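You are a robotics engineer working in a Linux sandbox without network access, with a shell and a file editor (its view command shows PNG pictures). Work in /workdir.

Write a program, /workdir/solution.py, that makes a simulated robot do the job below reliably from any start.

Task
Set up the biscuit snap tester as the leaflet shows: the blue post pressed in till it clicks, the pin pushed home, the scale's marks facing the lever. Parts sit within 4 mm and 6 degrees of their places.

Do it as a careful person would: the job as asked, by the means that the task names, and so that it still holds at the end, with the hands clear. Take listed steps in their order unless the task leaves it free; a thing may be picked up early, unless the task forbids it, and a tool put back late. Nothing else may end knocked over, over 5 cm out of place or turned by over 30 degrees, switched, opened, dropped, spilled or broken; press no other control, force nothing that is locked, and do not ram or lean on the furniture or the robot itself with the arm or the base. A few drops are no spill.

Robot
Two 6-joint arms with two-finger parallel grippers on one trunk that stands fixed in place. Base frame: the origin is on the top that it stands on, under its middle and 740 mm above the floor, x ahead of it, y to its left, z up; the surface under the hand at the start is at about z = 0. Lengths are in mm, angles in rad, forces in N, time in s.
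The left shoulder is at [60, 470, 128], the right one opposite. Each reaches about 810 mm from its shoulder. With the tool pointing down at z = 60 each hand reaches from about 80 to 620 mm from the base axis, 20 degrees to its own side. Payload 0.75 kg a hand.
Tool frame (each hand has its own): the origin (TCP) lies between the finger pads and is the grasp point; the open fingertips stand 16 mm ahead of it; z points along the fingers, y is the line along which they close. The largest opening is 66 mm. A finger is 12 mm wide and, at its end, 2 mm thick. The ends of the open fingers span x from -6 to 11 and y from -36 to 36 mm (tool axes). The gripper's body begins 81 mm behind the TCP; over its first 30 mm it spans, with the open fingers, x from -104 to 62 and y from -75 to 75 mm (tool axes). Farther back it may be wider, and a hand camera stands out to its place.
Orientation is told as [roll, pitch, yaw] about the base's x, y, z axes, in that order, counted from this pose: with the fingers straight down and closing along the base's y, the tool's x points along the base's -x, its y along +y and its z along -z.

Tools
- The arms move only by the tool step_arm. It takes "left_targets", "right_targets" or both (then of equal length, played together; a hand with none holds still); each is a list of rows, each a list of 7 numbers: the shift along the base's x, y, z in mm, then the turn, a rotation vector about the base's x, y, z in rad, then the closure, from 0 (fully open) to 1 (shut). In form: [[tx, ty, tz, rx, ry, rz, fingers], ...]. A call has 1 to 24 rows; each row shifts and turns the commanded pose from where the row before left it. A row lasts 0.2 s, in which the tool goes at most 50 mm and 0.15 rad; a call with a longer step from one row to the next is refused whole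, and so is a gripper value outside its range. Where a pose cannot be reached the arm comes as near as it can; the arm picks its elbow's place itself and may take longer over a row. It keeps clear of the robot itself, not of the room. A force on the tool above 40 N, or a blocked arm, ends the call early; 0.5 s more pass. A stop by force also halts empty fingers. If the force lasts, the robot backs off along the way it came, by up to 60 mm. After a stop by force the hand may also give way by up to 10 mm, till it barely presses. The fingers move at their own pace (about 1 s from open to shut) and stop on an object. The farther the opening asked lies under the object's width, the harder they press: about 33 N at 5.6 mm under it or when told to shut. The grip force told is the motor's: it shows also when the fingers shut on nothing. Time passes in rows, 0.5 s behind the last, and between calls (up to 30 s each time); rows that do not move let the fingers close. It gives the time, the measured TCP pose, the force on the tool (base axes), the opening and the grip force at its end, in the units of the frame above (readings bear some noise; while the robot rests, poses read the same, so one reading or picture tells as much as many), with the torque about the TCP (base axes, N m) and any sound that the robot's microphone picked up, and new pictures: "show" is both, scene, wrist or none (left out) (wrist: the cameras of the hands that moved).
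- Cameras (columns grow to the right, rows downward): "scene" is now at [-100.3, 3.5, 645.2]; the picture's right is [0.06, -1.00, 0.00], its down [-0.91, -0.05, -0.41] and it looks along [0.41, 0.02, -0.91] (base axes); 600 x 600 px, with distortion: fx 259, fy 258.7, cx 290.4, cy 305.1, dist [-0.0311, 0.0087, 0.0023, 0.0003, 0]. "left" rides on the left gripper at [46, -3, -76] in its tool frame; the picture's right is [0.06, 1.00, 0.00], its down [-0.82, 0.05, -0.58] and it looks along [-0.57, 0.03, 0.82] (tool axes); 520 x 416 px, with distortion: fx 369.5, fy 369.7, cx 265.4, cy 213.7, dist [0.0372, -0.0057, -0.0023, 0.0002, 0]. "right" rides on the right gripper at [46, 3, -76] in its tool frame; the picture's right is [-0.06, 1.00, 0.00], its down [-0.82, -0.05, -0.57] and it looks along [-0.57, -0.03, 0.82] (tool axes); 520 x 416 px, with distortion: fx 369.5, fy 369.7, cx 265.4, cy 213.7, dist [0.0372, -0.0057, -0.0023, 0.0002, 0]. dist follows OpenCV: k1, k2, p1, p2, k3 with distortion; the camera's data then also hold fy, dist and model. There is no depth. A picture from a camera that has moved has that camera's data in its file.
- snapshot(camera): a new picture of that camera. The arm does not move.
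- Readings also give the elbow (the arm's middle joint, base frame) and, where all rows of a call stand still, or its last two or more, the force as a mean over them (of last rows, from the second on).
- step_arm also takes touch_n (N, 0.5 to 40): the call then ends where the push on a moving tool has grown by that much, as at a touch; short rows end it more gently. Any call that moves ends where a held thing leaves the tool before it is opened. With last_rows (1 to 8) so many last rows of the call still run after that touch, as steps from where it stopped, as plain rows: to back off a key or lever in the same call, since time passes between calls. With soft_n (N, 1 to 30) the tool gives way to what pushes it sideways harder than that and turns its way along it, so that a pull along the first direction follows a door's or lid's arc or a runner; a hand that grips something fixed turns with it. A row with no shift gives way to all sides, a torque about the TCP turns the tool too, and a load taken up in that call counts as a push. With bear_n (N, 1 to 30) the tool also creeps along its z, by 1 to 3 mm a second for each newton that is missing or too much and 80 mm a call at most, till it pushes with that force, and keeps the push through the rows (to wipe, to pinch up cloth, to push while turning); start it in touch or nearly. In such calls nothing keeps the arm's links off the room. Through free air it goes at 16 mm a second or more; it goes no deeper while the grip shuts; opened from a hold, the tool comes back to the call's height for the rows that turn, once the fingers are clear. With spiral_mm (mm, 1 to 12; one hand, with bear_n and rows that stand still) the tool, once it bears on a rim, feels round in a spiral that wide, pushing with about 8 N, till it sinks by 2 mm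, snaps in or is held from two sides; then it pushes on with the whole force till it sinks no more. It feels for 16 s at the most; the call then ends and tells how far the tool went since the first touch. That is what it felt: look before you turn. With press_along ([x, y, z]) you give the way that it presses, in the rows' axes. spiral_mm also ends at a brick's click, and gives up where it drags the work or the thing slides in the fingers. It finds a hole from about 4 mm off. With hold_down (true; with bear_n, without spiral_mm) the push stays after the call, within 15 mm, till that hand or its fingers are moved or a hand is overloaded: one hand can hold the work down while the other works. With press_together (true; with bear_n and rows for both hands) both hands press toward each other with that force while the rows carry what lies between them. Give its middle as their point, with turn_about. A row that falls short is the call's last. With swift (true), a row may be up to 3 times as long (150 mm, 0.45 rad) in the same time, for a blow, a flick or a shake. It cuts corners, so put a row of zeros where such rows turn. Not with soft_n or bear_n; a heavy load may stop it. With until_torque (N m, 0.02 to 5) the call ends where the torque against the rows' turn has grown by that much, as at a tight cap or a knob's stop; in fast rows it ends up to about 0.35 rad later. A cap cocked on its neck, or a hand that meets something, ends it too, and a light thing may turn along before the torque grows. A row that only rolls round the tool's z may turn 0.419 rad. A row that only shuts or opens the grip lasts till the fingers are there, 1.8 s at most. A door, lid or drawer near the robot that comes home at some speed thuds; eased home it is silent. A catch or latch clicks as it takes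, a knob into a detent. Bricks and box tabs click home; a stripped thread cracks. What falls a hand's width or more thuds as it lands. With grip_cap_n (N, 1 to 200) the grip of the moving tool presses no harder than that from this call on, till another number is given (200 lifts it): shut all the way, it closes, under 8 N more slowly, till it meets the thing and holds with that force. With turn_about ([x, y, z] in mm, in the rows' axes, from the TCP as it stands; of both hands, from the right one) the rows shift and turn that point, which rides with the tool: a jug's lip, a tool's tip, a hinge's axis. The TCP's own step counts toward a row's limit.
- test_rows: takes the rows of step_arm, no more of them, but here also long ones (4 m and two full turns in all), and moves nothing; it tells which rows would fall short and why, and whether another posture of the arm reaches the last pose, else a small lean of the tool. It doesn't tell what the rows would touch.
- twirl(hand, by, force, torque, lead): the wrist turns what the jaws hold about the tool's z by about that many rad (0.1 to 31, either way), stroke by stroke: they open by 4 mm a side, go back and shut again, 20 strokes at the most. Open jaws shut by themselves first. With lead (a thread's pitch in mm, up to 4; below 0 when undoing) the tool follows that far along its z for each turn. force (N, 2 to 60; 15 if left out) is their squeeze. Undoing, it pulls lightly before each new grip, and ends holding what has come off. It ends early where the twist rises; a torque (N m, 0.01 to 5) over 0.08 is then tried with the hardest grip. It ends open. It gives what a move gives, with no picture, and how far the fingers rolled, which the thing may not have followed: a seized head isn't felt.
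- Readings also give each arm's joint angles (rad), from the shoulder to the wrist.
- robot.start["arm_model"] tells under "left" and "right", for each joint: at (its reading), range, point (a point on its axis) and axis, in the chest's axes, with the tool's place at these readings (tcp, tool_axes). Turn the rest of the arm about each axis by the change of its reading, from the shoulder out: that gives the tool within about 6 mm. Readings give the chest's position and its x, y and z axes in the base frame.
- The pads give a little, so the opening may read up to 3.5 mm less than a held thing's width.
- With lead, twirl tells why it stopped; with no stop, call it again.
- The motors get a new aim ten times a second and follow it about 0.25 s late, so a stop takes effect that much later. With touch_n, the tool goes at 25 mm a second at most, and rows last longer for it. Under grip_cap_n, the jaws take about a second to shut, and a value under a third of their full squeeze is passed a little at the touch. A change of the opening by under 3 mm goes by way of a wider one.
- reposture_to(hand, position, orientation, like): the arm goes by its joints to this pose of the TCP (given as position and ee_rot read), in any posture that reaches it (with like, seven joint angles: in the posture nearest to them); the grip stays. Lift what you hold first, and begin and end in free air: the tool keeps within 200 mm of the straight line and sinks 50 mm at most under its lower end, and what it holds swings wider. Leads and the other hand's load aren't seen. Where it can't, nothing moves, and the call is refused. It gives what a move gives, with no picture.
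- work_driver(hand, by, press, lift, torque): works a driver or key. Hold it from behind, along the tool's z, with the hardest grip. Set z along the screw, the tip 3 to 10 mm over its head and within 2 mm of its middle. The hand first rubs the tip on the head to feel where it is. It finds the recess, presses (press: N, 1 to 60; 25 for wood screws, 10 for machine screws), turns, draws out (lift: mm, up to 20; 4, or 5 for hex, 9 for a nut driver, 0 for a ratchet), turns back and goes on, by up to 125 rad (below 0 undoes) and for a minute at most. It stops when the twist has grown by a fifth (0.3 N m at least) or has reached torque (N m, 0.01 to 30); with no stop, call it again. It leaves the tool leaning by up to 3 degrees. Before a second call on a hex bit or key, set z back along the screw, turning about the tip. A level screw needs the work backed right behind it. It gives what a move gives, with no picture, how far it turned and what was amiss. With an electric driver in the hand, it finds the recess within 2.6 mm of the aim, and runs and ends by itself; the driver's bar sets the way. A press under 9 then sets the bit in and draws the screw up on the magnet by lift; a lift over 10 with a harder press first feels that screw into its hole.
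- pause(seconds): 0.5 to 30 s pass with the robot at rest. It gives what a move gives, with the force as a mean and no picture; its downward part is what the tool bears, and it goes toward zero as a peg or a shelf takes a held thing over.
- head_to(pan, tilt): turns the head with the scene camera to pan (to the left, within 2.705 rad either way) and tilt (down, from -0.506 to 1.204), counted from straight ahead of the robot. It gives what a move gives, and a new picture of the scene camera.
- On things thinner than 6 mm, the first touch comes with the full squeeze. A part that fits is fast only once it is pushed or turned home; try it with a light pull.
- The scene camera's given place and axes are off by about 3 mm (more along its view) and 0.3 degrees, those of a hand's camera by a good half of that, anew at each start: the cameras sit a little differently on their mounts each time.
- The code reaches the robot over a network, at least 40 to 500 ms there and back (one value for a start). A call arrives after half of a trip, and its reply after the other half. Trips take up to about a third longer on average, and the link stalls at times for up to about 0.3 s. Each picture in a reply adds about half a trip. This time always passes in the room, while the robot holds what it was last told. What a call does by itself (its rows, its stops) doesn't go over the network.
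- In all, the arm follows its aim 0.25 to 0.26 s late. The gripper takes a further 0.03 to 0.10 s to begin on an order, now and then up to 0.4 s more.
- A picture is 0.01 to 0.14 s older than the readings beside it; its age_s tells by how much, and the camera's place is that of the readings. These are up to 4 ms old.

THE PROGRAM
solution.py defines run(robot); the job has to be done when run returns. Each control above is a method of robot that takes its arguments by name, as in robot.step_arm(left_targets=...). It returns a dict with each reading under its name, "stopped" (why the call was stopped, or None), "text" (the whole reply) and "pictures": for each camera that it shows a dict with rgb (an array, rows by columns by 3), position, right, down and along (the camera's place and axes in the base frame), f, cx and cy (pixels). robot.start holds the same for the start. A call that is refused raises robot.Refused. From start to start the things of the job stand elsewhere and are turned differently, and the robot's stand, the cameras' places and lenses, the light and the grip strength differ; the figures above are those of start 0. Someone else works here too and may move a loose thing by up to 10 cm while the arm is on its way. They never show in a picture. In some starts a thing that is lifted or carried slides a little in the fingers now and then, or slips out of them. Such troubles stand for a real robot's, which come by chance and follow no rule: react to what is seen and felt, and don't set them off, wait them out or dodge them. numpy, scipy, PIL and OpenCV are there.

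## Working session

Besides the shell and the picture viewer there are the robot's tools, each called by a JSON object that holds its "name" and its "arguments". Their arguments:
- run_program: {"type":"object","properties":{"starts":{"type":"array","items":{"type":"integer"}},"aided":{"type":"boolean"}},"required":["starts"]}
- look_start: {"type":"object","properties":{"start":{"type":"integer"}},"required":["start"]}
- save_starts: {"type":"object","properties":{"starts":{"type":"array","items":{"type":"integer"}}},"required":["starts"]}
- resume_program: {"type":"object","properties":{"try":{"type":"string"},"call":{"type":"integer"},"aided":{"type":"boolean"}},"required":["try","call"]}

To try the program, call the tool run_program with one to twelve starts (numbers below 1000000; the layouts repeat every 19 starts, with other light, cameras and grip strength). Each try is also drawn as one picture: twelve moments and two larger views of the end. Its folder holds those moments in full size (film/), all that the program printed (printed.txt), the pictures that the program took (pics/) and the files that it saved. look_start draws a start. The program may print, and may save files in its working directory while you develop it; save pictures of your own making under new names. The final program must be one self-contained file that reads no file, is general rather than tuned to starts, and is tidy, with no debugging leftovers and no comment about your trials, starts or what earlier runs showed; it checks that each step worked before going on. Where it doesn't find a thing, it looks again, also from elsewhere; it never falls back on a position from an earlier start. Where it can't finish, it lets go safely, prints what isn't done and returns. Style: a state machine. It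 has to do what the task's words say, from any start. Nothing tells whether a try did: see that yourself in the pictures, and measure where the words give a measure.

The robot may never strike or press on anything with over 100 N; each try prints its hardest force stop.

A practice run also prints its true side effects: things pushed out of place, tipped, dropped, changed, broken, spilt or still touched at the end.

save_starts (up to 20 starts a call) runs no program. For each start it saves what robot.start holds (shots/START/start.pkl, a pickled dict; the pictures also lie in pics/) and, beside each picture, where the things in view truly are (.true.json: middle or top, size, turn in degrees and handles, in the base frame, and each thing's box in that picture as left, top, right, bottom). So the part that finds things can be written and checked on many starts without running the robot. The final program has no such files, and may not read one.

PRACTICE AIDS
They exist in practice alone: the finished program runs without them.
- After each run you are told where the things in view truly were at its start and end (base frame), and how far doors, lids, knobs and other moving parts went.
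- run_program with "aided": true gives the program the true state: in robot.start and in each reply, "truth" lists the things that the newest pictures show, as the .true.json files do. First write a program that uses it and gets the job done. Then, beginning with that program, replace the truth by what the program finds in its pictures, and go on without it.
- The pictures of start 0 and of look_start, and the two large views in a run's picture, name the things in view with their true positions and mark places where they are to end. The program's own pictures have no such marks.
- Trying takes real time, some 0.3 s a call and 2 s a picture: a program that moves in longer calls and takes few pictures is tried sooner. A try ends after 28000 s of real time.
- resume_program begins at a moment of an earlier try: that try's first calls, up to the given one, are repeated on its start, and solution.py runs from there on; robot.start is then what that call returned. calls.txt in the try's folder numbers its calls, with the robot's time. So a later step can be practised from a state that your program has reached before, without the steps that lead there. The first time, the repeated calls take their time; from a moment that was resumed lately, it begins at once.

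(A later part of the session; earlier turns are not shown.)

```bash
cd /workdir; ls; ls src dev data runs; wc -l src/*.py
```

```text
data
dev
pics
runs
shots
solution.py
src
start0
data:
fit17.pkl
m17.pkl
tri16.pkl
tri17.pkl
tri18.pkl
views17.pkl

dev:
a.py
ba.py
f1.py
f2.py
f3.py
f4.py
f5.py
f6.py
kin.py
lib.py
m.py
mont.py
p3.py
p4.py
t1.py
t2.py
t3.py
t4.py
v.py

runs:
003_start11
004_start4
005_start17
006_start16
006_start17
006_start18
007_start16

src:
10_math.py
15_kinematics.py
20_shapes.py
21_models.py
30_vision.py
   64 src/10_math.py
   52 src/15_kinematics.py
  150 src/20_shapes.py
   49 src/21_models.py
  221 src/30_vision.py
  536 total
```

```bash
cd /workdir; cat src/10_math.py src/15_kinematics.py src/20_shapes.py
```

```text
import cv2
import numpy as np
from scipy.spatial.transform import Rotation

X, Y, Z = np.eye(3)
DEG = np.pi / 180


# ---------------------------------------------------------------- poses (4 x 4, mm and rad)

def rot(vector):
    return cv2.Rodrigues(np.array(vector, float))[0]


def rotvec(matrix):
    return Rotation.from_matrix(matrix).as_rotvec()


def pose(position=(0, 0, 0), axes=np.eye(3)):
    T = np.eye(4)
    T[:3, :3], T[:3, 3] = axes, position
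    return T


def turn(vector):
    return pose(axes=rot(vector))


def inv(T):
    return np.linalg.inv(T)


def carry(T, points):
    """Points taken from the frame T into its parent frame."""
    return np.asarray(points) @ T[:3, :3].T + T[:3, 3]


def nudge(T, step):
    """T shifted by step[:3] and turned about its own origin by step[3:], in the parent's axes."""
    return pose(T[:3, 3] + step[:3], rot(step[3:]) @ T[:3, :3])


def offset(T, origin):
    """The step that nudges origin to T."""
    return np.r_[T[:3, 3] - origin[:3, 3], rotvec(T[:3, :3] @ origin[:3, :3].T)]


def norm(vectors):
    return np.linalg.norm(vectors, axis=-1)


def unit(vectors):
    return vectors / np.maximum(norm(vectors), 1e-9)[..., None]


def ramp(value, low, high):
    return np.clip((value - low) / (high - low), 0, 1)


def spread(shift, angle):
    """Covariance of a pose from its deviations in mm and degrees."""
    return np.diag(np.r_[np.ones(3) * shift, np.ones(3) * angle * DEG] ** 2)


# ---------------------------------------------------------------- arm geometry

class Chain:
    """An arm's six joints: waist, shoulder, elbow, forearm roll, wrist pitch, wrist roll."""

    CRANK, UPPER, FORE, HAND = 59.5, 300.0, 300.0, 200.0
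    LOW = np.array([-2.2, -1.6, 0.1, -2.2, 0.25, -2.95])
    HIGH = np.array([2.2, 1.17, 2.9, 2.2, 2.12, 2.95])

    def __init__(self, shoulder):
        self.shoulder = np.array(shoulder, float)

    def links(self, q):
        """The frame behind each joint, then the tool's."""
        T, frames = pose(self.shoulder), []
        for shift, axis, angle in zip((0 * Z, 0 * Z, (self.CRANK, 0, self.UPPER), self.FORE * Z, 0 * Z, 0 * Z),
                                      (Z, Y, Y, Z, Y, Z), q):
            T = T @ pose(shift, rot(axis * angle))
            frames.append(T)
        return frames + [T @ pose(self.HAND * Z)]

    def tool(self, q):
        return self.links(q)[-1]

    def jacobian(self, q, point):
        axes = [(T[:3, k], T[:3, 3]) for T, k in zip(self.links(q), (2, 1, 1, 2, 1, 2))]
        return np.array([np.r_[np.cross(axis, point - origin), axis] for axis, origin in axes]).T

    def wrist(self, T):
        return T[..., :3, 3] - self.HAND * T[..., :3, 2] - self.shoulder

    def joints(self, T):
        """Joint angles for one tool pose or an array of them."""
        x, y, z = np.moveaxis(self.wrist(T), -1, 0)
        upper, crank = np.hypot(self.CRANK, self.UPPER), np.arctan2(self.CRANK, self.UPPER)
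        bend = np.arccos(np.clip((x * x + y * y + z * z - upper ** 2 - self.FORE ** 2) / (2 * upper * self.FORE), -1, 1))
        rise = np.arctan2(np.hypot(x, y), z) - np.arctan2(self.FORE * np.sin(bend), upper + self.FORE * np.cos(bend))
        waist, slope = np.arctan2(y, x), rise + bend
        across = np.stack([-np.sin(waist), np.cos(waist), 0 * waist], -1)
        along = np.stack([np.cos(waist) * np.sin(slope), np.sin(waist) * np.sin(slope), np.cos(slope)], -1)
        M = np.stack([np.cross(across, along), across, along], -2) @ T[..., :3, :3]
        return np.stack([waist, rise - crank, bend + crank, np.arctan2(M[..., 1, 2], M[..., 0, 2]),
                         np.arccos(np.clip(M[..., 2, 2], -1, 1)), np.arctan2(M[..., 2, 1], -M[..., 2, 0])], -1)

    def strain(self, T):
        """A cost that grows near the ends of the arm's reach and is infinite beyond them."""
        q, reach = self.joints(T), norm(self.wrist(T))
        room = np.minimum(q - self.LOW, self.HIGH - q).min(-1)
        cost = 2 * ramp(reach, 540, 595) ** 2 + ramp(reach, 260, 180) + ramp(room, 0.2, 0)
        return np.where((room > 0) & (reach < 595), cost, np.inf)


# ---------------------------------------------------------------- shapes

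class Block:
    """A box; with an axis, the cylinder that fills it. A hollow one is cut out of the others."""

    def __init__(self, xs, ys, zs, axis=None, fillet=0.0, hollow=False, colour=None, corner=None):
        self.low, self.high = np.array([s if np.ndim(s) else (-s / 2, s / 2) for s in (xs, ys, zs)], float).T
        self.middle, self.half = (self.low + self.high) / 2, (self.high - self.low) / 2
        self.axis, self.fillet, self.hollow, self.colour = axis, fillet, hollow, colour
        self.corner = fillet if corner is None else corner

    def distance(self, points):
        d = np.abs(points - self.middle)
        if self.axis is None:
            d = d - self.half
        else:
            a, b, c = np.roll([0, 1, 2], -self.axis)
            d = np.stack([d[..., a] - self.half[a], np.hypot(d[..., b], d[..., c]) - self.half[b]], -1)
        return norm(np.maximum(d, 0)) + np.minimum(d.max(-1), 0)

    def span(self, eye, rays, grow):
        """Where the rays eye + t * ray, t from 0 to 1, enter and leave the block."""
        half, eye = np.maximum(self.half + grow, 0.01), eye - self.middle
        rays = np.where(np.abs(rays) < 1e-9, 1e-9, rays)
        t0, t1 = (-half - eye) / rays, (half - eye) / rays
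        enter, leave = np.minimum(t0, t1).max(1), np.maximum(t0, t1).min(1)
        if self.axis is not None:
            flat = np.arange(3) != self.axis
            a, b = (rays[:, flat] ** 2).sum(1), rays[:, flat] @ eye[flat]
            root = np.sqrt(np.maximum(b * b - a * (eye[flat] @ eye[flat] - half[flat][0] ** 2), 0))
            enter, leave = np.maximum(enter, (-b - root) / a), np.minimum(leave, (root - b) / a)
        return np.maximum(enter, 0), np.minimum(leave, 1)

    def rims(self, pitch):
        """Points on the edges, each with the normals of its two faces and its fillet."""
        axes = np.eye(3)
        if self.axis is not None:
            a, b, c = np.roll([0, 1, 2], -self.axis)
            for end in (axes[a], -axes[a]):
                for angle in np.linspace(0, 2 * np.pi, max(24, int(6.3 * self.half[b] / pitch)), endpoint=False):
                    out = np.cos(angle) * axes[b] + np.sin(angle) * axes[c]
                    yield self.middle + (out + end) * self.half, out, end, self.fillet
            return
        for a, b, c in ((0, 1, 2), (1, 2, 0), (2, 0, 1)):
            length = max(self.half[a] - max(0.8, self.fillet if a == 2 else self.corner), 0)
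            for u in (axes[b], -axes[b]):
                for w in (axes[c], -axes[c]):
                    for along in np.linspace(-length, length, max(2, int(2 * self.half[a] / pitch + 0.4))):
                        yield (self.middle + along * axes[a] + (u + w) * self.half, u, w,
                               self.corner if a == 2 else self.fillet)


class Wedge:
    """A box that tapers along z: two sections, each given as (z, xs, ys)."""

    axis, hollow = None, False

    def __init__(self, first, second, colour=None):
        self.colour = colour
        self.corners = np.array([[(xs[i], ys[j], z) for i, j in ((0, 0), (1, 0), (1, 1), (0, 1))]
                                 for z, xs, ys in (first, second)], float)
        a, b = self.corners
        self.low, self.high = self.corners.min((0, 1)), self.corners.max((0, 1))
        self.normals = np.r_[unit(np.cross(np.roll(a, -1, 0) - a, b - a)), [-Z, Z]]
        self.levels = (self.normals * np.r_[a, a[:1], b[:1]]).sum(1)

    def distance(self, points):
        beyond = norm(np.maximum(np.maximum(self.low - points, points - self.high), 0))
        faces = (points @ self.normals.T - self.levels).max(-1)
        return np.where(beyond > 0, np.maximum(faces, beyond), faces)

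    def span(self, eye, rays, grow):
        rate = rays @ self.normals.T
        t = (self.levels + grow - self.normals @ eye) / np.where(np.abs(rate) < 1e-9, 1e-9, rate)
        return np.where(rate <= -1e-9, t, 0).max(1).clip(0), np.where(rate > -1e-9, t, 1).min(1).clip(None, 1)

    def rims(self, pitch):
        (a, b), n = self.corners, self.normals
        for i in range(4):
            for start, end, u, w in ((a[i], b[i], n[(i - 1) % 4], n[i]), (a[i], a[(i + 1) % 4], n[i], n[4]),
                                     (b[i], b[(i + 1) % 4], n[i], n[5])):
                for point in np.linspace(start, end, int(norm(end - start) / pitch) + 2)[1:-1]:
                    yield point, u, w, 0.0


class Shape:
    """A thing made of blocks, with the edges that a camera can see of it."""

    PITCH = 1.5

    def __init__(self, colour, *blocks):
        self.colour = colour
        self.solids = [b for b in blocks if not b.hollow]
        self.hollows = [b for b in blocks if b.hollow]
        self.low = np.min([b.low for b in self.solids], 0)
        self.high = np.max([b.high for b in self.solids], 0)
        self.middle, self.radius = (self.low + self.high) / 2, norm(self.high - self.low) / 2
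        rims = [rim + (b.colour or colour,) for b in blocks for rim in b.rims(self.PITCH)]
        point, u, w, fillet, colours = (np.array(column) for column in zip(*rims))
        signs = np.array([(1, 1), (1, -1), (-1, 1), (-1, -1)])
        filled = np.stack([self.holds(point + 0.2 * (a * u + b * w)) for a, b in signs], 1)
        keep = filled.sum(1) == 1
        sign = -signs[filled.argmax(1)]
        self.point, self.fillet, self.colours = point[keep], fillet[keep], colours[keep]
        self.u, self.w = (u * sign[:, :1])[keep], (w * sign[:, 1:])[keep]
        self.flanks = [b for b in self.solids if b.axis is not None]

    def distance(self, points):
        return np.min([b.distance(points) for b in self.solids], 0)

    def holds(self, points):
        inside = self.distance(points) < 0
        for block in self.hollows:
            inside &= block.distance(points) > 0
        return inside

    def hides(self, eye, points, grow):
        rays, hidden = points - eye, np.zeros(len(points), bool)
        gaps = [b.span(eye, rays, 0.3 - min(grow, 0)) for b in self.hollows]
        for block in self.solids:
            enter, leave = block.span(eye, rays, min(grow, 0) if gaps else grow)
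            depth = leave - enter
            for a, b in gaps:
                depth = depth - np.maximum(np.minimum(b, leave) - np.maximum(a, enter), 0)
            hidden |= depth > 1e-4
        return hidden

    def outline(self, eye):
        """Visible edge points with their tangents, outward normals, colours and whether they are contours."""
        sight = unit(eye - self.point)
        a, b = (self.u * sight).sum(1), (self.w * sight).sum(1)
        seen, contour = np.maximum(a, b) > 0.05, np.minimum(a, b) < 0.05
        out = unit(np.where(contour[:, None], np.abs(b)[:, None] * self.u + np.abs(a)[:, None] * self.w,
                            self.u + self.w))
        point = self.point + self.fillet[:, None] * (out - self.u - self.w)
        rows = [[v[seen] for v in (point, np.cross(self.u, self.w), out, self.colours, contour)]]
        for block in self.flanks:
            axis, radius = np.eye(3)[block.axis], block.half[block.axis - 1]
            toward = (eye - block.middle) * (1 - axis)
            lean = min(radius / max(norm(toward), 1e-6), 1)
            along = np.arange(1 - block.half[block.axis], block.half[block.axis] - 0.9, self.PITCH)
            for side in (1, -1) if lean < 1 else ():
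                out = lean * unit(toward) + side * np.sqrt(1 - lean ** 2) * np.cross(axis, unit(toward))
                rows.append([block.middle + radius * out + along[:, None] * axis]
                            + [np.repeat([v], len(along), 0) for v in (axis, out, block.colour or self.colour, True)])
        rows = [np.concatenate(column) for column in zip(*rows)]
        free = ~self.hides(eye, rows[0] + 0.9 * rows[2], -0.3)
        return [column[free] for column in rows]
```

```bash
cd /workdir; cat src/21_models.py src/30_vision.py dev/lib.py
```

```text
def pocket(x, y, length, width):
    return Block((x - length / 2, x + length / 2), (y - width / 2, y + width / 2), (5, 20), hollow=True)


def prong(xs, ys, foot, top, chamfer):
    inset = [(a + chamfer + 0.05, b - chamfer - 0.05) for a, b in (xs, ys)]
    return Block(xs, ys, (foot, top - chamfer)), Wedge((top - chamfer, xs, ys), (top, *inset))


def fork(length, width, floor, top):
    xs = (-length / 2, length / 2)
    return (Block(length, width, (0, floor)), *prong(xs, (-width / 2, -6.8), floor, top, 1.9),
            *prong(xs, (6.8, width / 2), floor, top, 1.9))


def disc(width, height):
    return Shape("brass", Block(width, width, (0, height), axis=2), Block(9.7, 9.7, (0, height), axis=2, hollow=True))


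def fingers(width):
    near = width / 2
    return Shape("dark", *(Wedge((-60, (-14.5, 26.8), sorted((s * near, s * (near + 22.2)))),
                                 (16.3, (-1.6, 8.4), sorted((s * near, s * (near + 2))))) for s in (1, -1)))


SHAPES = {
    "base": Shape("white", Block(310, 120, (0, 20)), pocket(-115, 0, 27, 33), pocket(0, 0, 71, 39),
                  pocket(0, 31, 45, 13), pocket(0, -31, 45, 13), pocket(68, 0, 17, 29), pocket(118, 44, 45, 17)),
    "cup": Shape("white", Block(70, 38, (0, 28), fillet=1.2, corner=4),
                 Block(64, 32, (3, 28), hollow=True, fillet=1.2, corner=1.5)),
    "support": Shape("red", Block(44, 12, (0, 40)), *prong((-22, -15.7), (-6, 6), 40, 45, 1.4),
                     *prong((15.7, 22), (-6, 6), 40, 45, 1.4)),
    "guide": Shape("green", *fork(16, 28, 48.7, 85)),
    "pivot": Shape("blue", *fork(26, 32, 62.5, 87), Block(8.9, 32, (67.55, 76.45), axis=1, hollow=True)),
    "scale": Shape("white", Block(44, 16, (0, 21), fillet=0.3), Block(44, 6, (21, 100), fillet=0.8)),
    "biscuit": Shape("wood", Block(29, 82, (0, 11), fillet=1.8, corner=2)),
    "rest": Shape("wood", Block(60, 100, (0, 3))),
    "lever": Shape("metal", Block((-117.7, 119.5), 12, 18), Block((-139.5, -117.7), 26, 18, colour="dark"),
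                   Block((119.5, 139.5), 20, 18), Wedge((-21, (8.5, 14.5), (-6, 6)), (-9, (3, 20), (-6, 6)), "dark"),
                   Block((125, 134), 9, 18, axis=2, hollow=True), Block((-108, -99), 12, 9, axis=1, hollow=True)),
    "pin": Shape("brass", Block(18, (-16, 0), 18, axis=1, fillet=1.2),
                 Block(7.8, (0, 38), 7.8, axis=1, fillet=2.7, colour="metal")),
    "holder": Shape("wood", Block(200, 120, (0, 18)), Block((41.5, 50.5), (-34.5, -25.5), (3, 18), axis=2, hollow=True)),
    "carrier": Shape("dark", Block(52, 52, (12, 16), axis=2), Block(8, 8, (16, 60), axis=2, fillet=2.7, colour="metal"),
                     Block(8, 8, (0, 12), axis=2, colour="metal")),
    "large": disc(50, 12), "medium": disc(37, 11.8), "small": disc(28, 10.6),
}


# ---------------------------------------------------------------- pictures

class Picture:
    """A camera picture, freed of its colour cast, with the maps that the searches use."""

    HUES = {"red": (2, 13, 0.36), "green": (135, 55, 0.28), "blue": (218, 25, 0.34), "brass": (44, 16, 0.5),
            "wood": (33, 15, 0.26)}
    BINS = 8

    def __init__(self, data):
        rgb = np.asarray(data["rgb"], np.float32)[..., :3]
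        few = rgb[::4, ::4].reshape(-1, 3)
        grey = few[(few.min(1) > 0.68 * few.max(1)) & (few.min(1) > 15) & (few.max(1) < 245)]
        cast = np.median(grey / grey.mean(1, keepdims=True), 0) if len(grey) > 200 else np.ones(3)
        self.rgb = cv2.GaussianBlur(rgb / cast.astype(np.float32), (0, 0), 0.6)
        self.size = np.array(rgb.shape[1::-1])
        self.focal = np.array([data["f"], data.get("fy", data["f"])])
        self.centre = np.array([data["cx"], data["cy"]])
        self.lens = np.array(data.get("dist", np.zeros(5)), float)
        self.maps = {}

    def project(self, points):
        depth = np.maximum(points[..., 2], 1.0)
        x, y = np.clip(points[..., 0] / depth, -2, 2), np.clip(points[..., 1] / depth, -2, 2)
        k1, k2, p1, p2, k3 = self.lens
        r = x * x + y * y
        return np.stack([x * k + 2 * p1 * x * y + p2 * (r + 2 * x * x),
                         y * k + 2 * p2 * x * y + p1 * (r + 2 * y * y)], -1) * self.focal + self.centre

    def rays(self, pixels):
        pixels = np.asarray(pixels, float)
        rays = np.concatenate([(pixels - self.centre) / self.focal, np.ones_like(pixels[..., :1])], -1)
        for _ in range(5):
            rays[..., :2] += (pixels - self.project(rays)) / self.focal
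        return rays

    def within(self, pixels, border=3):
        return np.all((pixels >= border) & (pixels < self.size - border), -1)

    def colour(self, name):
        """How well each pixel suits a colour, from 0 to 1."""
        if name not in self.maps:
            hue, saturation, value = cv2.split(cv2.cvtColor(self.rgb + 3, cv2.COLOR_RGB2HSV))
            if name in self.HUES:
                middle, width, least = self.HUES[name]
                fit = (ramp(np.abs((hue - middle + 180) % 360 - 180), 1.3 * width, 0.8 * width)
                       * ramp(saturation, least - 0.1, least + 0.05))
            else:
                table = np.percentile(value[::4, ::4], 35)
                fit = {"white": ramp(saturation, 0.38, 0.25) * ramp(value, 0.9 * min(table, 60), 1.5 * min(table, 60)),
                       "dark": ramp(saturation, 0.38, 0.25) * ramp(value, 150, 100),
                       "metal": np.ones_like(value)}[name]
            self.maps[name] = fit.astype(np.float32)
        return self.maps[name]

    def edges(self):
        """For each direction, how near each pixel is to an edge with that normal."""
        if "edges" not in self.maps:
            gx, gy = (cv2.Sobel(self.rgb, cv2.CV_32F, *d, scale=1 / 8) for d in ((1, 0), (0, 1)))
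            layers = np.stack([contrast(gx * np.cos(a) + gy * np.sin(a), self.rgb)
                               for a in np.arange(self.BINS, dtype=np.float32) * np.pi / self.BINS])
            best = layers.max(0) + 1e-6
            layers = (best / (best + 0.04) * ramp(layers / best, 0.75, 0.93)).astype(np.float32)
            self.maps["edges"] = np.stack([cv2.GaussianBlur(cv2.dilate(v, np.ones((3, 3))), (0, 0), 1.2) for v in layers])
        return self.maps["edges"]


def contrast(slope, rgb):
    """Edge strength from a colour slope: relative to the brightness, with changes of hue counting more."""
    light = slope.mean(-1)
    tint = ((slope - light[..., None]) ** 2).sum(-1)
    return np.sqrt(light ** 2 + 2 * tint) / (rgb.mean(-1) + 25)


def sample(image, pixels):
    pixels = pixels.astype(np.float32)
    return cv2.remap(image, pixels[..., 0], pixels[..., 1], cv2.INTER_LINEAR, borderMode=cv2.BORDER_REPLICATE)


class Outline:
    """The edges of a shape at the pose T (camera frame) as they should show in a picture."""

    def __init__(self, picture, shape, T, screens=(), most=500):
        self.picture, self.T = picture, T
        rows = shape.outline(inv(T)[:3, 3])
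        points = carry(T, rows[0])
        pixels = picture.project(points)
        along = picture.project(points + 0.1 * rows[1] @ T[:3, :3].T) - pixels
        length = norm(along) * 10 * shape.PITCH
        keep = np.flatnonzero(picture.within(pixels) & (points[:, 2] > 20) & (length > 0.1))
        for screen, place, grow in screens:
            back = inv(place)
            keep = keep[~screen.hides(back[:3, 3], carry(back, points[keep]), grow)]
        self.share = len(keep) / max(len(points), 1)
        length = np.minimum(length[keep], 5)
        self.length = length.sum()
        step = max(self.length / most, 1.0)
        keep = keep[np.flatnonzero(np.diff(np.r_[0, np.cumsum(length) // step]))]
        self.weight = self.length / max(len(keep), 1)
        self.local, self.tangent, out, self.colours, self.contour = (column[keep] for column in rows)
        self.pixels, self.normal = pixels[keep], unit(along[keep, ::-1] * [1, -1])
        outward = picture.project(points[keep] + 0.1 * out @ T[:3, :3].T) - self.pixels
        self.normal *= np.where((outward * self.normal).sum(1) < 0, -1, 1)[:, None]

    def slopes(self, T):
        """How far each edge point lies along its normal at the pose T, and how that changes with T."""
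        points = carry(T, self.local)
        moved = ((self.picture.project(points) - self.pixels) * self.normal).sum(1)
        n = self.normal * self.picture.focal / points[:, 2:]
        n = np.c_[n, -(n * points[:, :2]).sum(1) / points[:, 2]]
        return moved, np.c_[n, np.cross(points - T[:3, 3], n)]

    def tint(self, pixels):
        """How well the picture has each edge's own colour at these pixels (one row for each edge point)."""
        fit = np.ones(pixels.shape[:2], np.float32)
        for name in set(self.colours):
            rows = self.colours == name
            fit[rows] = sample(self.picture.colour(name), pixels[rows])
        return fit

    def crossings(self, reach):
        """Edges of the picture along each normal: their distances and their credit."""
        steps = np.arange(-reach - 3, reach + 3.1, 0.5)
        line = self.pixels[:, None] + steps[:, None] * self.normal[:, None]
        side = (self.normal[:, ::-1] * [1, -1])[:, None] * min(self.weight / 2.5, 1.5)
        rgb = sum(sample(self.picture.rgb, line + k * side) for k in (-1, 0, 1)) / 3
        slope = rgb[:, 6:-4] - rgb[:, 4:-6]
        sharp = contrast(slope, np.zeros(3))
        before, here, after = sharp[:, :-2], sharp[:, 1:-1], sharp[:, 2:]
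        peak = (here > before) & (here >= after)
        where = steps[6:-6] + 0.25 * peak * (after - before) / np.maximum(2 * here - before - after, 1e-9)
        strength = contrast(slope, rgb[:, 5:-5])[:, 1:-1]
        tint = self.tint(line)
        inner, outer = tint[:, 2:-10], tint[:, 11:-1]
        vivid = (np.isin(self.colours, ("red", "green", "blue", "brass")) & self.contour)[:, None]
        credit = strength ** 2 / (strength ** 2 + 0.022 ** 2) * (0.15 + 0.85 * inner) * (1 - 0.5 * vivid * outer)
        return where, credit * peak

    def best_shift(self, reach):
        """The shift of the whole outline, in pixels, that lays it best on the picture's edges."""
        picture, rows = self.picture, slice(None, None, max(len(self.pixels) // 120, 1))
        grid = np.arange(-(reach // 2) * 2, reach + 1, 2, dtype=int)
        shifts = np.stack(np.meshgrid(grid, grid), -1).reshape(-1, 2)
        normal = self.normal[rows]
        layer = np.round(np.arctan2(normal[:, 1], normal[:, 0]) * picture.BINS / np.pi).astype(int) % picture.BINS
        at = np.round(self.pixels[rows]).astype(int)[:, None] + shifts
        u, v = np.clip(at, 0, picture.size - 1).transpose(2, 0, 1)
        tint = np.ones(u.shape, np.float32)
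        for name in set(self.colours[rows]):
            same = self.colours[rows] == name
            tint[same] = sample(picture.colour(name), at[same] - 2 * normal[same, None])
        score = np.where(picture.within(at, 0), picture.edges()[layer[:, None], v, u] * (0.2 + 0.8 * tint), 0.3)
        score = np.average(score, 0, np.where(self.contour[rows], 1, 0.5)) - 0.04 * (norm(shifts) / reach) ** 2
        return shifts[score.argmax()], score.max()


class Match:
    """A shape laid onto a picture's edges, starting at T and held to a prior pose by its covariance."""

    SWELL = 0.3  # pixels by which blur may widen or narrow a whole contour

    def __init__(self, picture, shape, T, prior, cov, screens, widths=(3.0, 1.6, 0.9, 0.7)):
        self.T, self.score, self.length, self.share, self.surprise = T, 0.0, 0.0, 0.0, 0.0
        stiffness = np.linalg.inv(cov)
        for width in widths:
            outline = Outline(picture, shape, T, screens)
            if len(outline.pixels) < 12:
                return
            where, credit = outline.crossings(np.ceil(2.5 * width))
            trust = np.where(outline.contour, 1, 0.4) * outline.weight / 4
            for _ in range(4):
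                moved, J = outline.slopes(T)
                gap = where - moved[:, None]
                near = credit * np.exp(-0.5 * (gap / width) ** 2)
                vote = (near * credit) ** 2
                miss = (vote * gap).sum(1) / (vote.sum(1) + 1e-12)
                weight = trust * near.max(1) / (near.max(1) + 0.15) / max(width, 0.8) ** 2
                swell = weight * outline.contour
                shared = J.T @ swell / (swell.sum() + 1 / self.SWELL ** 2)
                self.information = J.T @ (J * weight[:, None]) - np.outer(shared, J.T @ swell)
                self.pull = J.T @ (weight * miss) - shared * (swell @ miss)
                step = np.linalg.solve(self.information + stiffness, self.pull - stiffness @ offset(T, prior))
                self.T, T = T, nudge(T, step)
        self.outline, self.miss, self.weight = outline, miss, weight
        self.hits = (credit * np.exp(-0.5 * (gap / 1.1) ** 2)).max(1)
        self.score, self.length, self.share = np.average(self.hits, weights=trust), outline.length, outline.share
        self.surprise = offset(self.T, prior) @ stiffness @ offset(self.T, prior)

    @property
    def merit(self):
        return self.score - 0.003 * self.surprise


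def match(picture, shape, prior, cov, screens=()):
    """The best match of a shape near a prior pose (camera frame), searched as widely as cov asks."""
    best = Match(picture, shape, prior, prior, cov, screens)
    outline = Outline(picture, shape, prior, screens)
    if len(outline.pixels) < 12:
        return best
    draws = np.random.default_rng(0).standard_normal((24, 6)) @ np.linalg.cholesky(cov).T
    moves = np.array([picture.project(carry(nudge(prior, d), outline.local)) - outline.pixels for d in draws])
    sway = np.sqrt((moves.mean(1) ** 2).sum(1).mean())
    warp = np.sqrt(((moves - moves.mean(1, keepdims=True)) ** 2).sum(2).mean())
    if sway + warp < 2.5:
        return best
    seeds = []
    for draw in [np.zeros(6)] + list(draws[:int(np.clip(4 * (warp - 1), 0, 24))]):
        T = nudge(prior, draw)
        middle, wanted = carry(T, outline.local.mean(0)), carry(prior, outline.local.mean(0))
        T[:3, 3] += wanted * middle[2] / wanted[2] - middle
        trial = Outline(picture, shape, T, screens, 200)
        if len(trial.pixels) >= 12:
            shift, score = trial.best_shift(int(np.clip(2.5 * sway, 6, 60)))
            T[:2, 3] += shift * middle[2] / picture.focal
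            seeds.append((score, T))
    seeds.sort(key=lambda seed: -seed[0])
    return max([best] + [Match(picture, shape, T, prior, cov, screens, (4.0, 2.5, 1.5, 0.9, 0.7)) for _, T in seeds[:4]],
               key=lambda m: m.merit)


import glob,os,pickle,sys,time
import numpy as np
from PIL import Image, ImageDraw
for _f in sorted(glob.glob('/workdir/src/*.py')): exec(compile(open(_f).read(),_f,'exec'))
np.set_printoptions(precision=2,suppress=True,linewidth=200)
TN={'tester base':'base','guide post':'guide','biscuit support':'support','crumb cup':'cup','scale plate':'scale','finger biscuit':'biscuit','lever arm':'lever','pivot pin':'pin','weight carrier':'carrier','large weight':'large','medium weight':'medium','small weight':'small','pivot post':'pivot','leaflet':'leaflet','lever holder':'holder','biscuit rest':'rest'}
def tpose(t):
    n=TN[t['name']]; R=rot(Z*t['yaw']*DEG)
    off={'lever':[0,0,-6],'pin':[0,11,0]}.get(n,[0,0,t['size'][2]/2])
    p=np.array(t['centre'])-R@off
    if n not in('lever','pin') and t['tilt']==0: p[2]=t['foot_top_z'][0]
    return n,pose(p,R)
def campose(p):
    R=np.array([p['right'],p['down'],p['along']]).T; u,_,v=np.linalg.svd(R)
    return pose(p['position'],u@v)
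def draw(rgb,ms,sc=3,crop=None,rot180=True,gamma=.7):
    a=(255*(np.clip(rgb,0,255)/255.)**gamma).astype(np.uint8)
    im=Image.fromarray(a).resize((int(a.shape[1]*sc),int(a.shape[0]*sc)),Image.BICUBIC); d=ImageDraw.Draw(im); P=[]
    for m in ms:
        o=getattr(m,'outline',m)
        if not hasattr(o,'local'): continue
        px=o.picture.project(carry(m.T,o.local)); P.append(px)
        for k,(u,v) in enumerate((px+.5)*sc-.5):
            ok=m.hits[k]>.4 if hasattr(m,'hits') else True
            d.rectangle([u-.5,v-.5,u+.5,v+.5],fill=(0,255,255) if ok else (255,0,255))
    if crop and P:
        P=np.concatenate(P); c=(P.min(0)+P.max(0))/2*sc; im=im.crop((int(c[0]-crop[0]/2),int(c[1]-crop[1]/2),int(c[0]-crop[0]/2)+crop[0],int(c[1]-crop[1]/2)+crop[1]))
    return im.rotate(180) if rot180 else im
def sheet(ims,cols,out='/workdir/pics/m.png',labels=None):
    w=max(i.width for i in ims);h=max(i.height for i in ims)
    M=Image.new('RGB',(w*min(cols,len(ims)),h*((len(ims)+cols-1)//cols)))
    for j,im in enumerate(ims):
        M.paste(im,((j%cols)*w,(j//cols)*h))
        if labels: ImageDraw.Draw(M).text(((j%cols)*w+2,(j//cols)*h+2),str(labels[j]),fill=(255,255,0))
    M.save(out)
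```

View /workdir/start0/pics/000_scene.png

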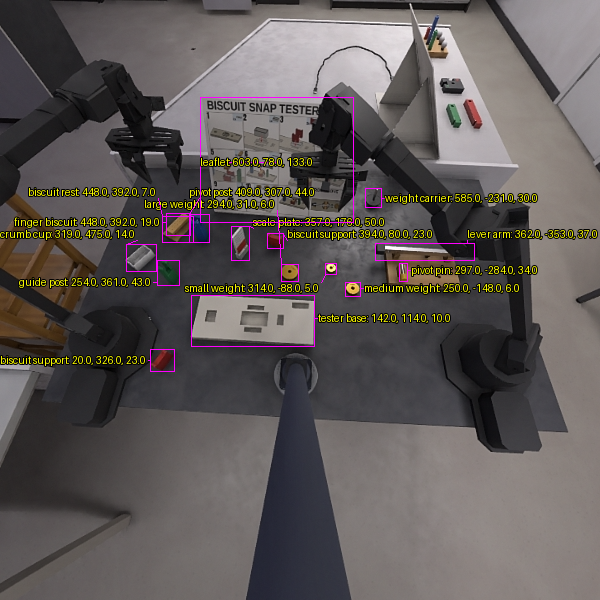

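```bash
cd /workdir; ls pics start0 start0/pics shots/0 shots/0/pics runs/*; cat dev/kin.py; cat dev/f6.py; cat shots/0/pics/000_scene.true.json | head -c 3500
```

```text
pics:
m.png
sc0.png
sc12.png
sc18.png
sc6.png
v0.png
v1.png
v2.png
v3.png
v4.png

runs/003_start11:
calls.txt
film
film.png
pics
printed.txt
solution.py

runs/004_start4:
calls.txt
film
film.png
pics
printed.txt
solution.py

runs/005_start17:
calls.txt
film
film.png
pics
printed.txt
solution.py
views.pkl

runs/006_start16:
calls.txt
film
film.png
pics
printed.txt
solution.py
tri.pkl

runs/006_start17:
calls.txt
film
film.png
pics
printed.txt
solution.py
tri.pkl

runs/006_start18:
calls.txt
film
film.png
pics
printed.txt
solution.py
tri.pkl

runs/007_start16:
calls.txt
film
film.png
pics
printed.txt
solution.py
tiny.pkl

shots/0:
pics
start.pkl

shots/0/pics:
000_left.json
000_left.png
000_left.true.json
000_right.json
000_right.png
000_right.true.json
000_scene.json
000_scene.png
000_scene.true.json

start0:
pics

start0/pics:
000_left.json
000_left.png
000_right.json
000_right.png
000_scene.json
000_scene.png
import numpy as np
from scipy.spatial.transform import Rotation as Rot
DOWN=np.diag([-1.,1,-1])
SIDE={'left':1,'right':-1}
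def rx(a): c,s=np.cos(a),np.sin(a); return np.array([[1,0,0],[0,c,-s],[0,s,c]])
def ry(a): c,s=np.cos(a),np.sin(a); return np.array([[c,0,s],[0,1,0],[-s,0,c]])
def rz(a): c,s=np.cos(a),np.sin(a); return np.array([[c,-s,0],[s,c,0],[0,0,1]])
def fk(h,q):
    s=-SIDE[h]; q=[q[0],q[1]]+list(q[-4:])
    R=rz(s*q[0])@ry(q[1]); p=np.array([60,470*SIDE[h],128.])+R@[59.5,0,300]
    R=R@ry(q[2]); p=p+R@[0,0,300]
    R=R@rz(s*q[3])@ry(q[4])@rz(s*q[5])
    return p+R@[0,0,200],R
def ik(h,p,R):
    s=-SIDE[h]; w=np.array(p)-200*R[:,2]-[60,470*SIDE[h],128.]
    hd=np.arctan2(w[1],w[0]); r=np.hypot(w[0],w[1]); d=np.linalg.norm(w); U=np.hypot(59.5,300); b=np.arctan2(59.5,300)
    if d>598: return None
    e=np.arccos((d*d-U*U-9e4)/(600*U)); q1=np.arctan2(r,w[2])-np.arctan2(300*np.sin(e),U+300*np.cos(e))-b; q2=e+b
    M=(rz(hd)@ry(q1+q2)).T@R
    q=np.array([s*hd,q1,q2,s*np.arctan2(M[1,2],M[0,2]),np.arccos(np.clip(M[2,2],-1,1)),s*np.arctan2(M[2,1],-M[2,0])])
    if np.any(q<[-3.05,-1.81,.04,-3.05,-1.83,-3.05]) or np.any(q>[3.05,1.22,3.1,3.05,2.19,3.05]): return None
    return q
def pose(r,h):
    return np.array(r[h+'_position']), Rot.from_euler('xyz',r[h+'_ee_rot']).as_matrix()@DOWN
class Mover:
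    def __init__(s,robot):
        s.robot=robot; s.r=robot.start; s.cmd={h:pose(s.r,h) for h in SIDE}; s.g={h:0 for h in SIDE}; s.cam={}
        for h in SIDE:
            if h in s.r['pictures']:
                p,R=s.cmd[h]; pic=s.r['pictures'][h]
                s.cam[h]=(R.T@(pic['position']-p),R.T@np.array([pic['right'],pic['down'],pic['along']]).T)
        s.log=[]
    def go(s,h,p,R,show='none',g=None,v=40,still=2,**kw):
        if g is not None: s.g[h]=g
        p0,Ra=s.cmd[h]; d=np.array(p)-p0; w=Rot.from_matrix(R@Ra.T).as_rotvec()
        n=int(max(np.linalg.norm(d)/v,np.linalg.norm(w)/0.14))+1
        rows=[list(d/n)+list(w/n)+[s.g[h]]]*n+[[0]*6+[s.g[h]]]*still
        while rows:
            s.r=s.robot.step_arm(**{h+'_targets':rows[:24]},show=show if len(rows)<=24 else 'none',**kw); rows=rows[24:]
        s.cmd[h]=(np.array(p,float),R); s.log.append((h,s.cmd[h],s.r)); return s.r
    def save(s):
        import pickle; pickle.dump(s.log,open('log.pkl','wb'))
from ba import *
V=pickle.load(open('data/views17.pkl','rb')); F=fingers(66)
if not os.path.exists('data/m17.pkl'):
  mount={}; out=[]
  for i,(n,az,el,h,t,r) in enumerate(V):
    pic=Picture(r['pictures'][h]); C=campose(r['pictures'][h]); Tl=tool(r,h)
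    if h not in mount: mount[h]=match(pic,F,inv(C)@Tl,spread(2,.2)).T
    e={'left':[0.9,-.4,-5.8],'right':[-1,.3,-3.8]}[h]
    C=nudge(Tl,np.r_[0,0,0,np.array(e)*DEG])@inv(mount[h]); n,W=tpose(t)
    T=inv(C)@W; A=np.eye(6); A[:3,3:]=-np.cross(np.eye(3),T[:3,3]-[0,0,60]); cov=A@spread(4,1.2)@A.T+spread(1,.5)
    m=match(pic,SHAPES[n],T,cov,[(F,mount[h],1)])
    if m.score>.7: out.append((i,n,h,W,Tl,mount[h],m.T,m.information,m.pull))
  pickle.dump(out,open('data/m17.pkl','wb'))
out=pickle.load(open('data/m17.pkl','rb'))
from scipy.optimize import least_squares
from scipy.linalg import sqrtm
for h in('left','right'):
  ch=Chain([60,470 if h=='left' else -470,128]); O=[o for o in out if o[2]==h]; names=sorted({o[1] for o in O})
  for tag,sj,sb,st in(('joints',1,[1e-3]*6,[1e-3]*6),('j+shift',1,[20]*3+[1e-3]*3,[1e-3]*6),('j+base',1,[20]*3+[1]*3,[1e-3]*6),('j+tool',1,[1e-3]*6,[20]*3+[1]*3),('all',1,[20]*3+[1]*3,[20]*3+[1]*3)):
    sg=np.r_[np.array([30,30,30,80,80,80])*1e-3*sj,np.array(sb)*[1,1,1,DEG,DEG,DEG],np.array(st)*[1,1,1,DEG,DEG,DEG],np.tile([.3,.3,.005],len(names))]
    Ls=[np.real(sqrtm(np.linalg.solve(np.eye(6)+o[7]@spread(.2,.1),o[7])+1e-9*np.eye(6))) for o in O]
    def res(z,full=False):
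        x=z*sg; R=[]
        for o,L in zip(O,Ls):
            i,n,_,W,Tl,M,T,I,pl=o; k=18+3*names.index(n); W=nudge(W,np.r_[x[k:k+2],0,0,0,x[k+2]])
            B=pose(ch.shoulder)@nudge(np.eye(4),x[6:12])@pose(-ch.shoulder)
            Tt=B@ch.tool(ch.joints(Tl)+x[:6])@nudge(np.eye(4),x[12:18]); d=offset(M@inv(Tt)@W,T); R.append(d if full else L@d)
        return np.array(R) if full else np.r_[np.concatenate(R),z]
    s=least_squares(res,np.zeros(len(sg)),loss='soft_l1'); x=s.x*sg; D=res(s.x,True)
    print(h,tag,'cost %.0f'%s.cost,len(O),(x[:6]*1e3).round(),x[6:9],x[9:12]/DEG,x[12:15],x[15:18]/DEG,'rms',np.median(np.abs(D),0)*1.5/[1,1,1,DEG,DEG,DEG])
{"time_s": 0.0, "things": [{"name": "tester base", "centre": [142.0, 114.0, 10.0], "size": [310.0, 120.0, 20.0], "yaw": -90.0, "tilt": 0, "foot_top_z": [0.0, 20.0], "box": [191, 295, 314, 346]}, {"name": "guide post", "centre": [254.0, 361.0, 43.0], "size": [16.0, 28.0, 85.0], "yaw": -101.0, "tilt": 0, "foot_top_z": [0.0, 85.0], "box": [157, 260, 179, 285]}, {"name": "biscuit support", "centre": [394.0, 80.0, 23.0], "size": [44.0, 12.0, 45.0], "yaw": 74.0, "tilt": 0, "foot_top_z": [0.0, 45.0], "box": [267, 233, 283, 248]}, {"name": "biscuit support", "centre": [20.0, 326.0, 23.0], "size": [44.0, 12.0, 45.0], "yaw": -27.0, "tilt": 0, "foot_top_z": [0.0, 45.0], "box": [150, 349, 174, 371]}, {"name": "crumb cup", "centre": [319.0, 475.0, 14.0], "size": [70.0, 38.0, 28.0], "yaw": -33.0, "tilt": 0, "foot_top_z": [0.0, 28.0], "box": [126, 244, 156, 271]}, {"name": "scale plate", "centre": [357.0, 176.0, 50.0], "size": [44.0, 16.0, 100.0], "yaw": -26.0, "tilt": 0, "foot_top_z": [0.0, 100.0], "box": [231, 226, 249, 260]}, {"name": "finger biscuit", "centre": [448.0, 392.0, 19.0], "size": [29.0, 82.0, 11.0], "yaw": -118.0, "tilt":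 0, "foot_top_z": [13.0, 24.0], "box": [166, 213, 190, 235]}, {"name": "lever arm", "centre": [362.0, -353.0, 37.0], "size": [279.0, 26.0, 30.0], "yaw": -91.0, "tilt": 0, "foot_top_z": [22.0, 52.0], "box": [375, 243, 474, 260]}, {"name": "pivot pin", "centre": [297.0, -284.0, 34.0], "size": [18.0, 54.0, 18.0], "yaw": -91.0, "tilt": 0, "foot_top_z": [25.0, 43.0], "box": [399, 263, 407, 281]}, {"name": "weight carrier", "centre": [585.0, -231.0, 30.0], "size": [52.0, 52.0, 60.0], "yaw": -54.0, "tilt": 0, "foot_top_z": [0.0, 60.0], "box": [365, 188, 381, 207]}, {"name": "large weight", "centre": [294.0, 31.0, 6.0], "size": [50.0, 50.0, 12.0], "yaw": 49.0, "tilt": 0, "foot_top_z": [0.0, 12.0], "box": [281, 264, 298, 281]}, {"name": "medium weight", "centre": [250.0, -148.0, 6.0], "size": [37.0, 37.0, 12.0], "yaw": 94.0, "tilt": 0, "foot_top_z": [0.0, 12.0], "box": [345, 282, 360, 296]}, {"name": "small weight", "centre": [314.0, -88.0, 5.0], "size": [28.0, 28.0, 11.0], "yaw": 36.0, "tilt": 0, "foot_top_z": [0.0, 11.0], "box": [325, 263, 336, 274]}, {"name": "pivot post", "centre": [409.0, 307.0, 44.0], "size": [26.0, 32.0, 87.0], "yaw": -92.0, "tilt": 0, "foot_top_z": [0.0, 87.0], "box": [189, 214, 209, 242]}, {"name": "biscuit rest", "centre": [448.0, 392.0, 7.0], "size": [60.0, 100.0, 13.0], "yaw": -118.0, "tilt": 0, "foot_top_z": [0.0, 13.0], "box": [162, 216, 193, 242]}, {"name": "leaflet", "centre": [603.0, 78.0, 133.0], "size": [420.0, 193.0, 265.0], "yaw": -93.0, "tilt": 0, "foot_top_z": [0.0, 265.0], "box": [200, 97, 353, 222]}]}
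```

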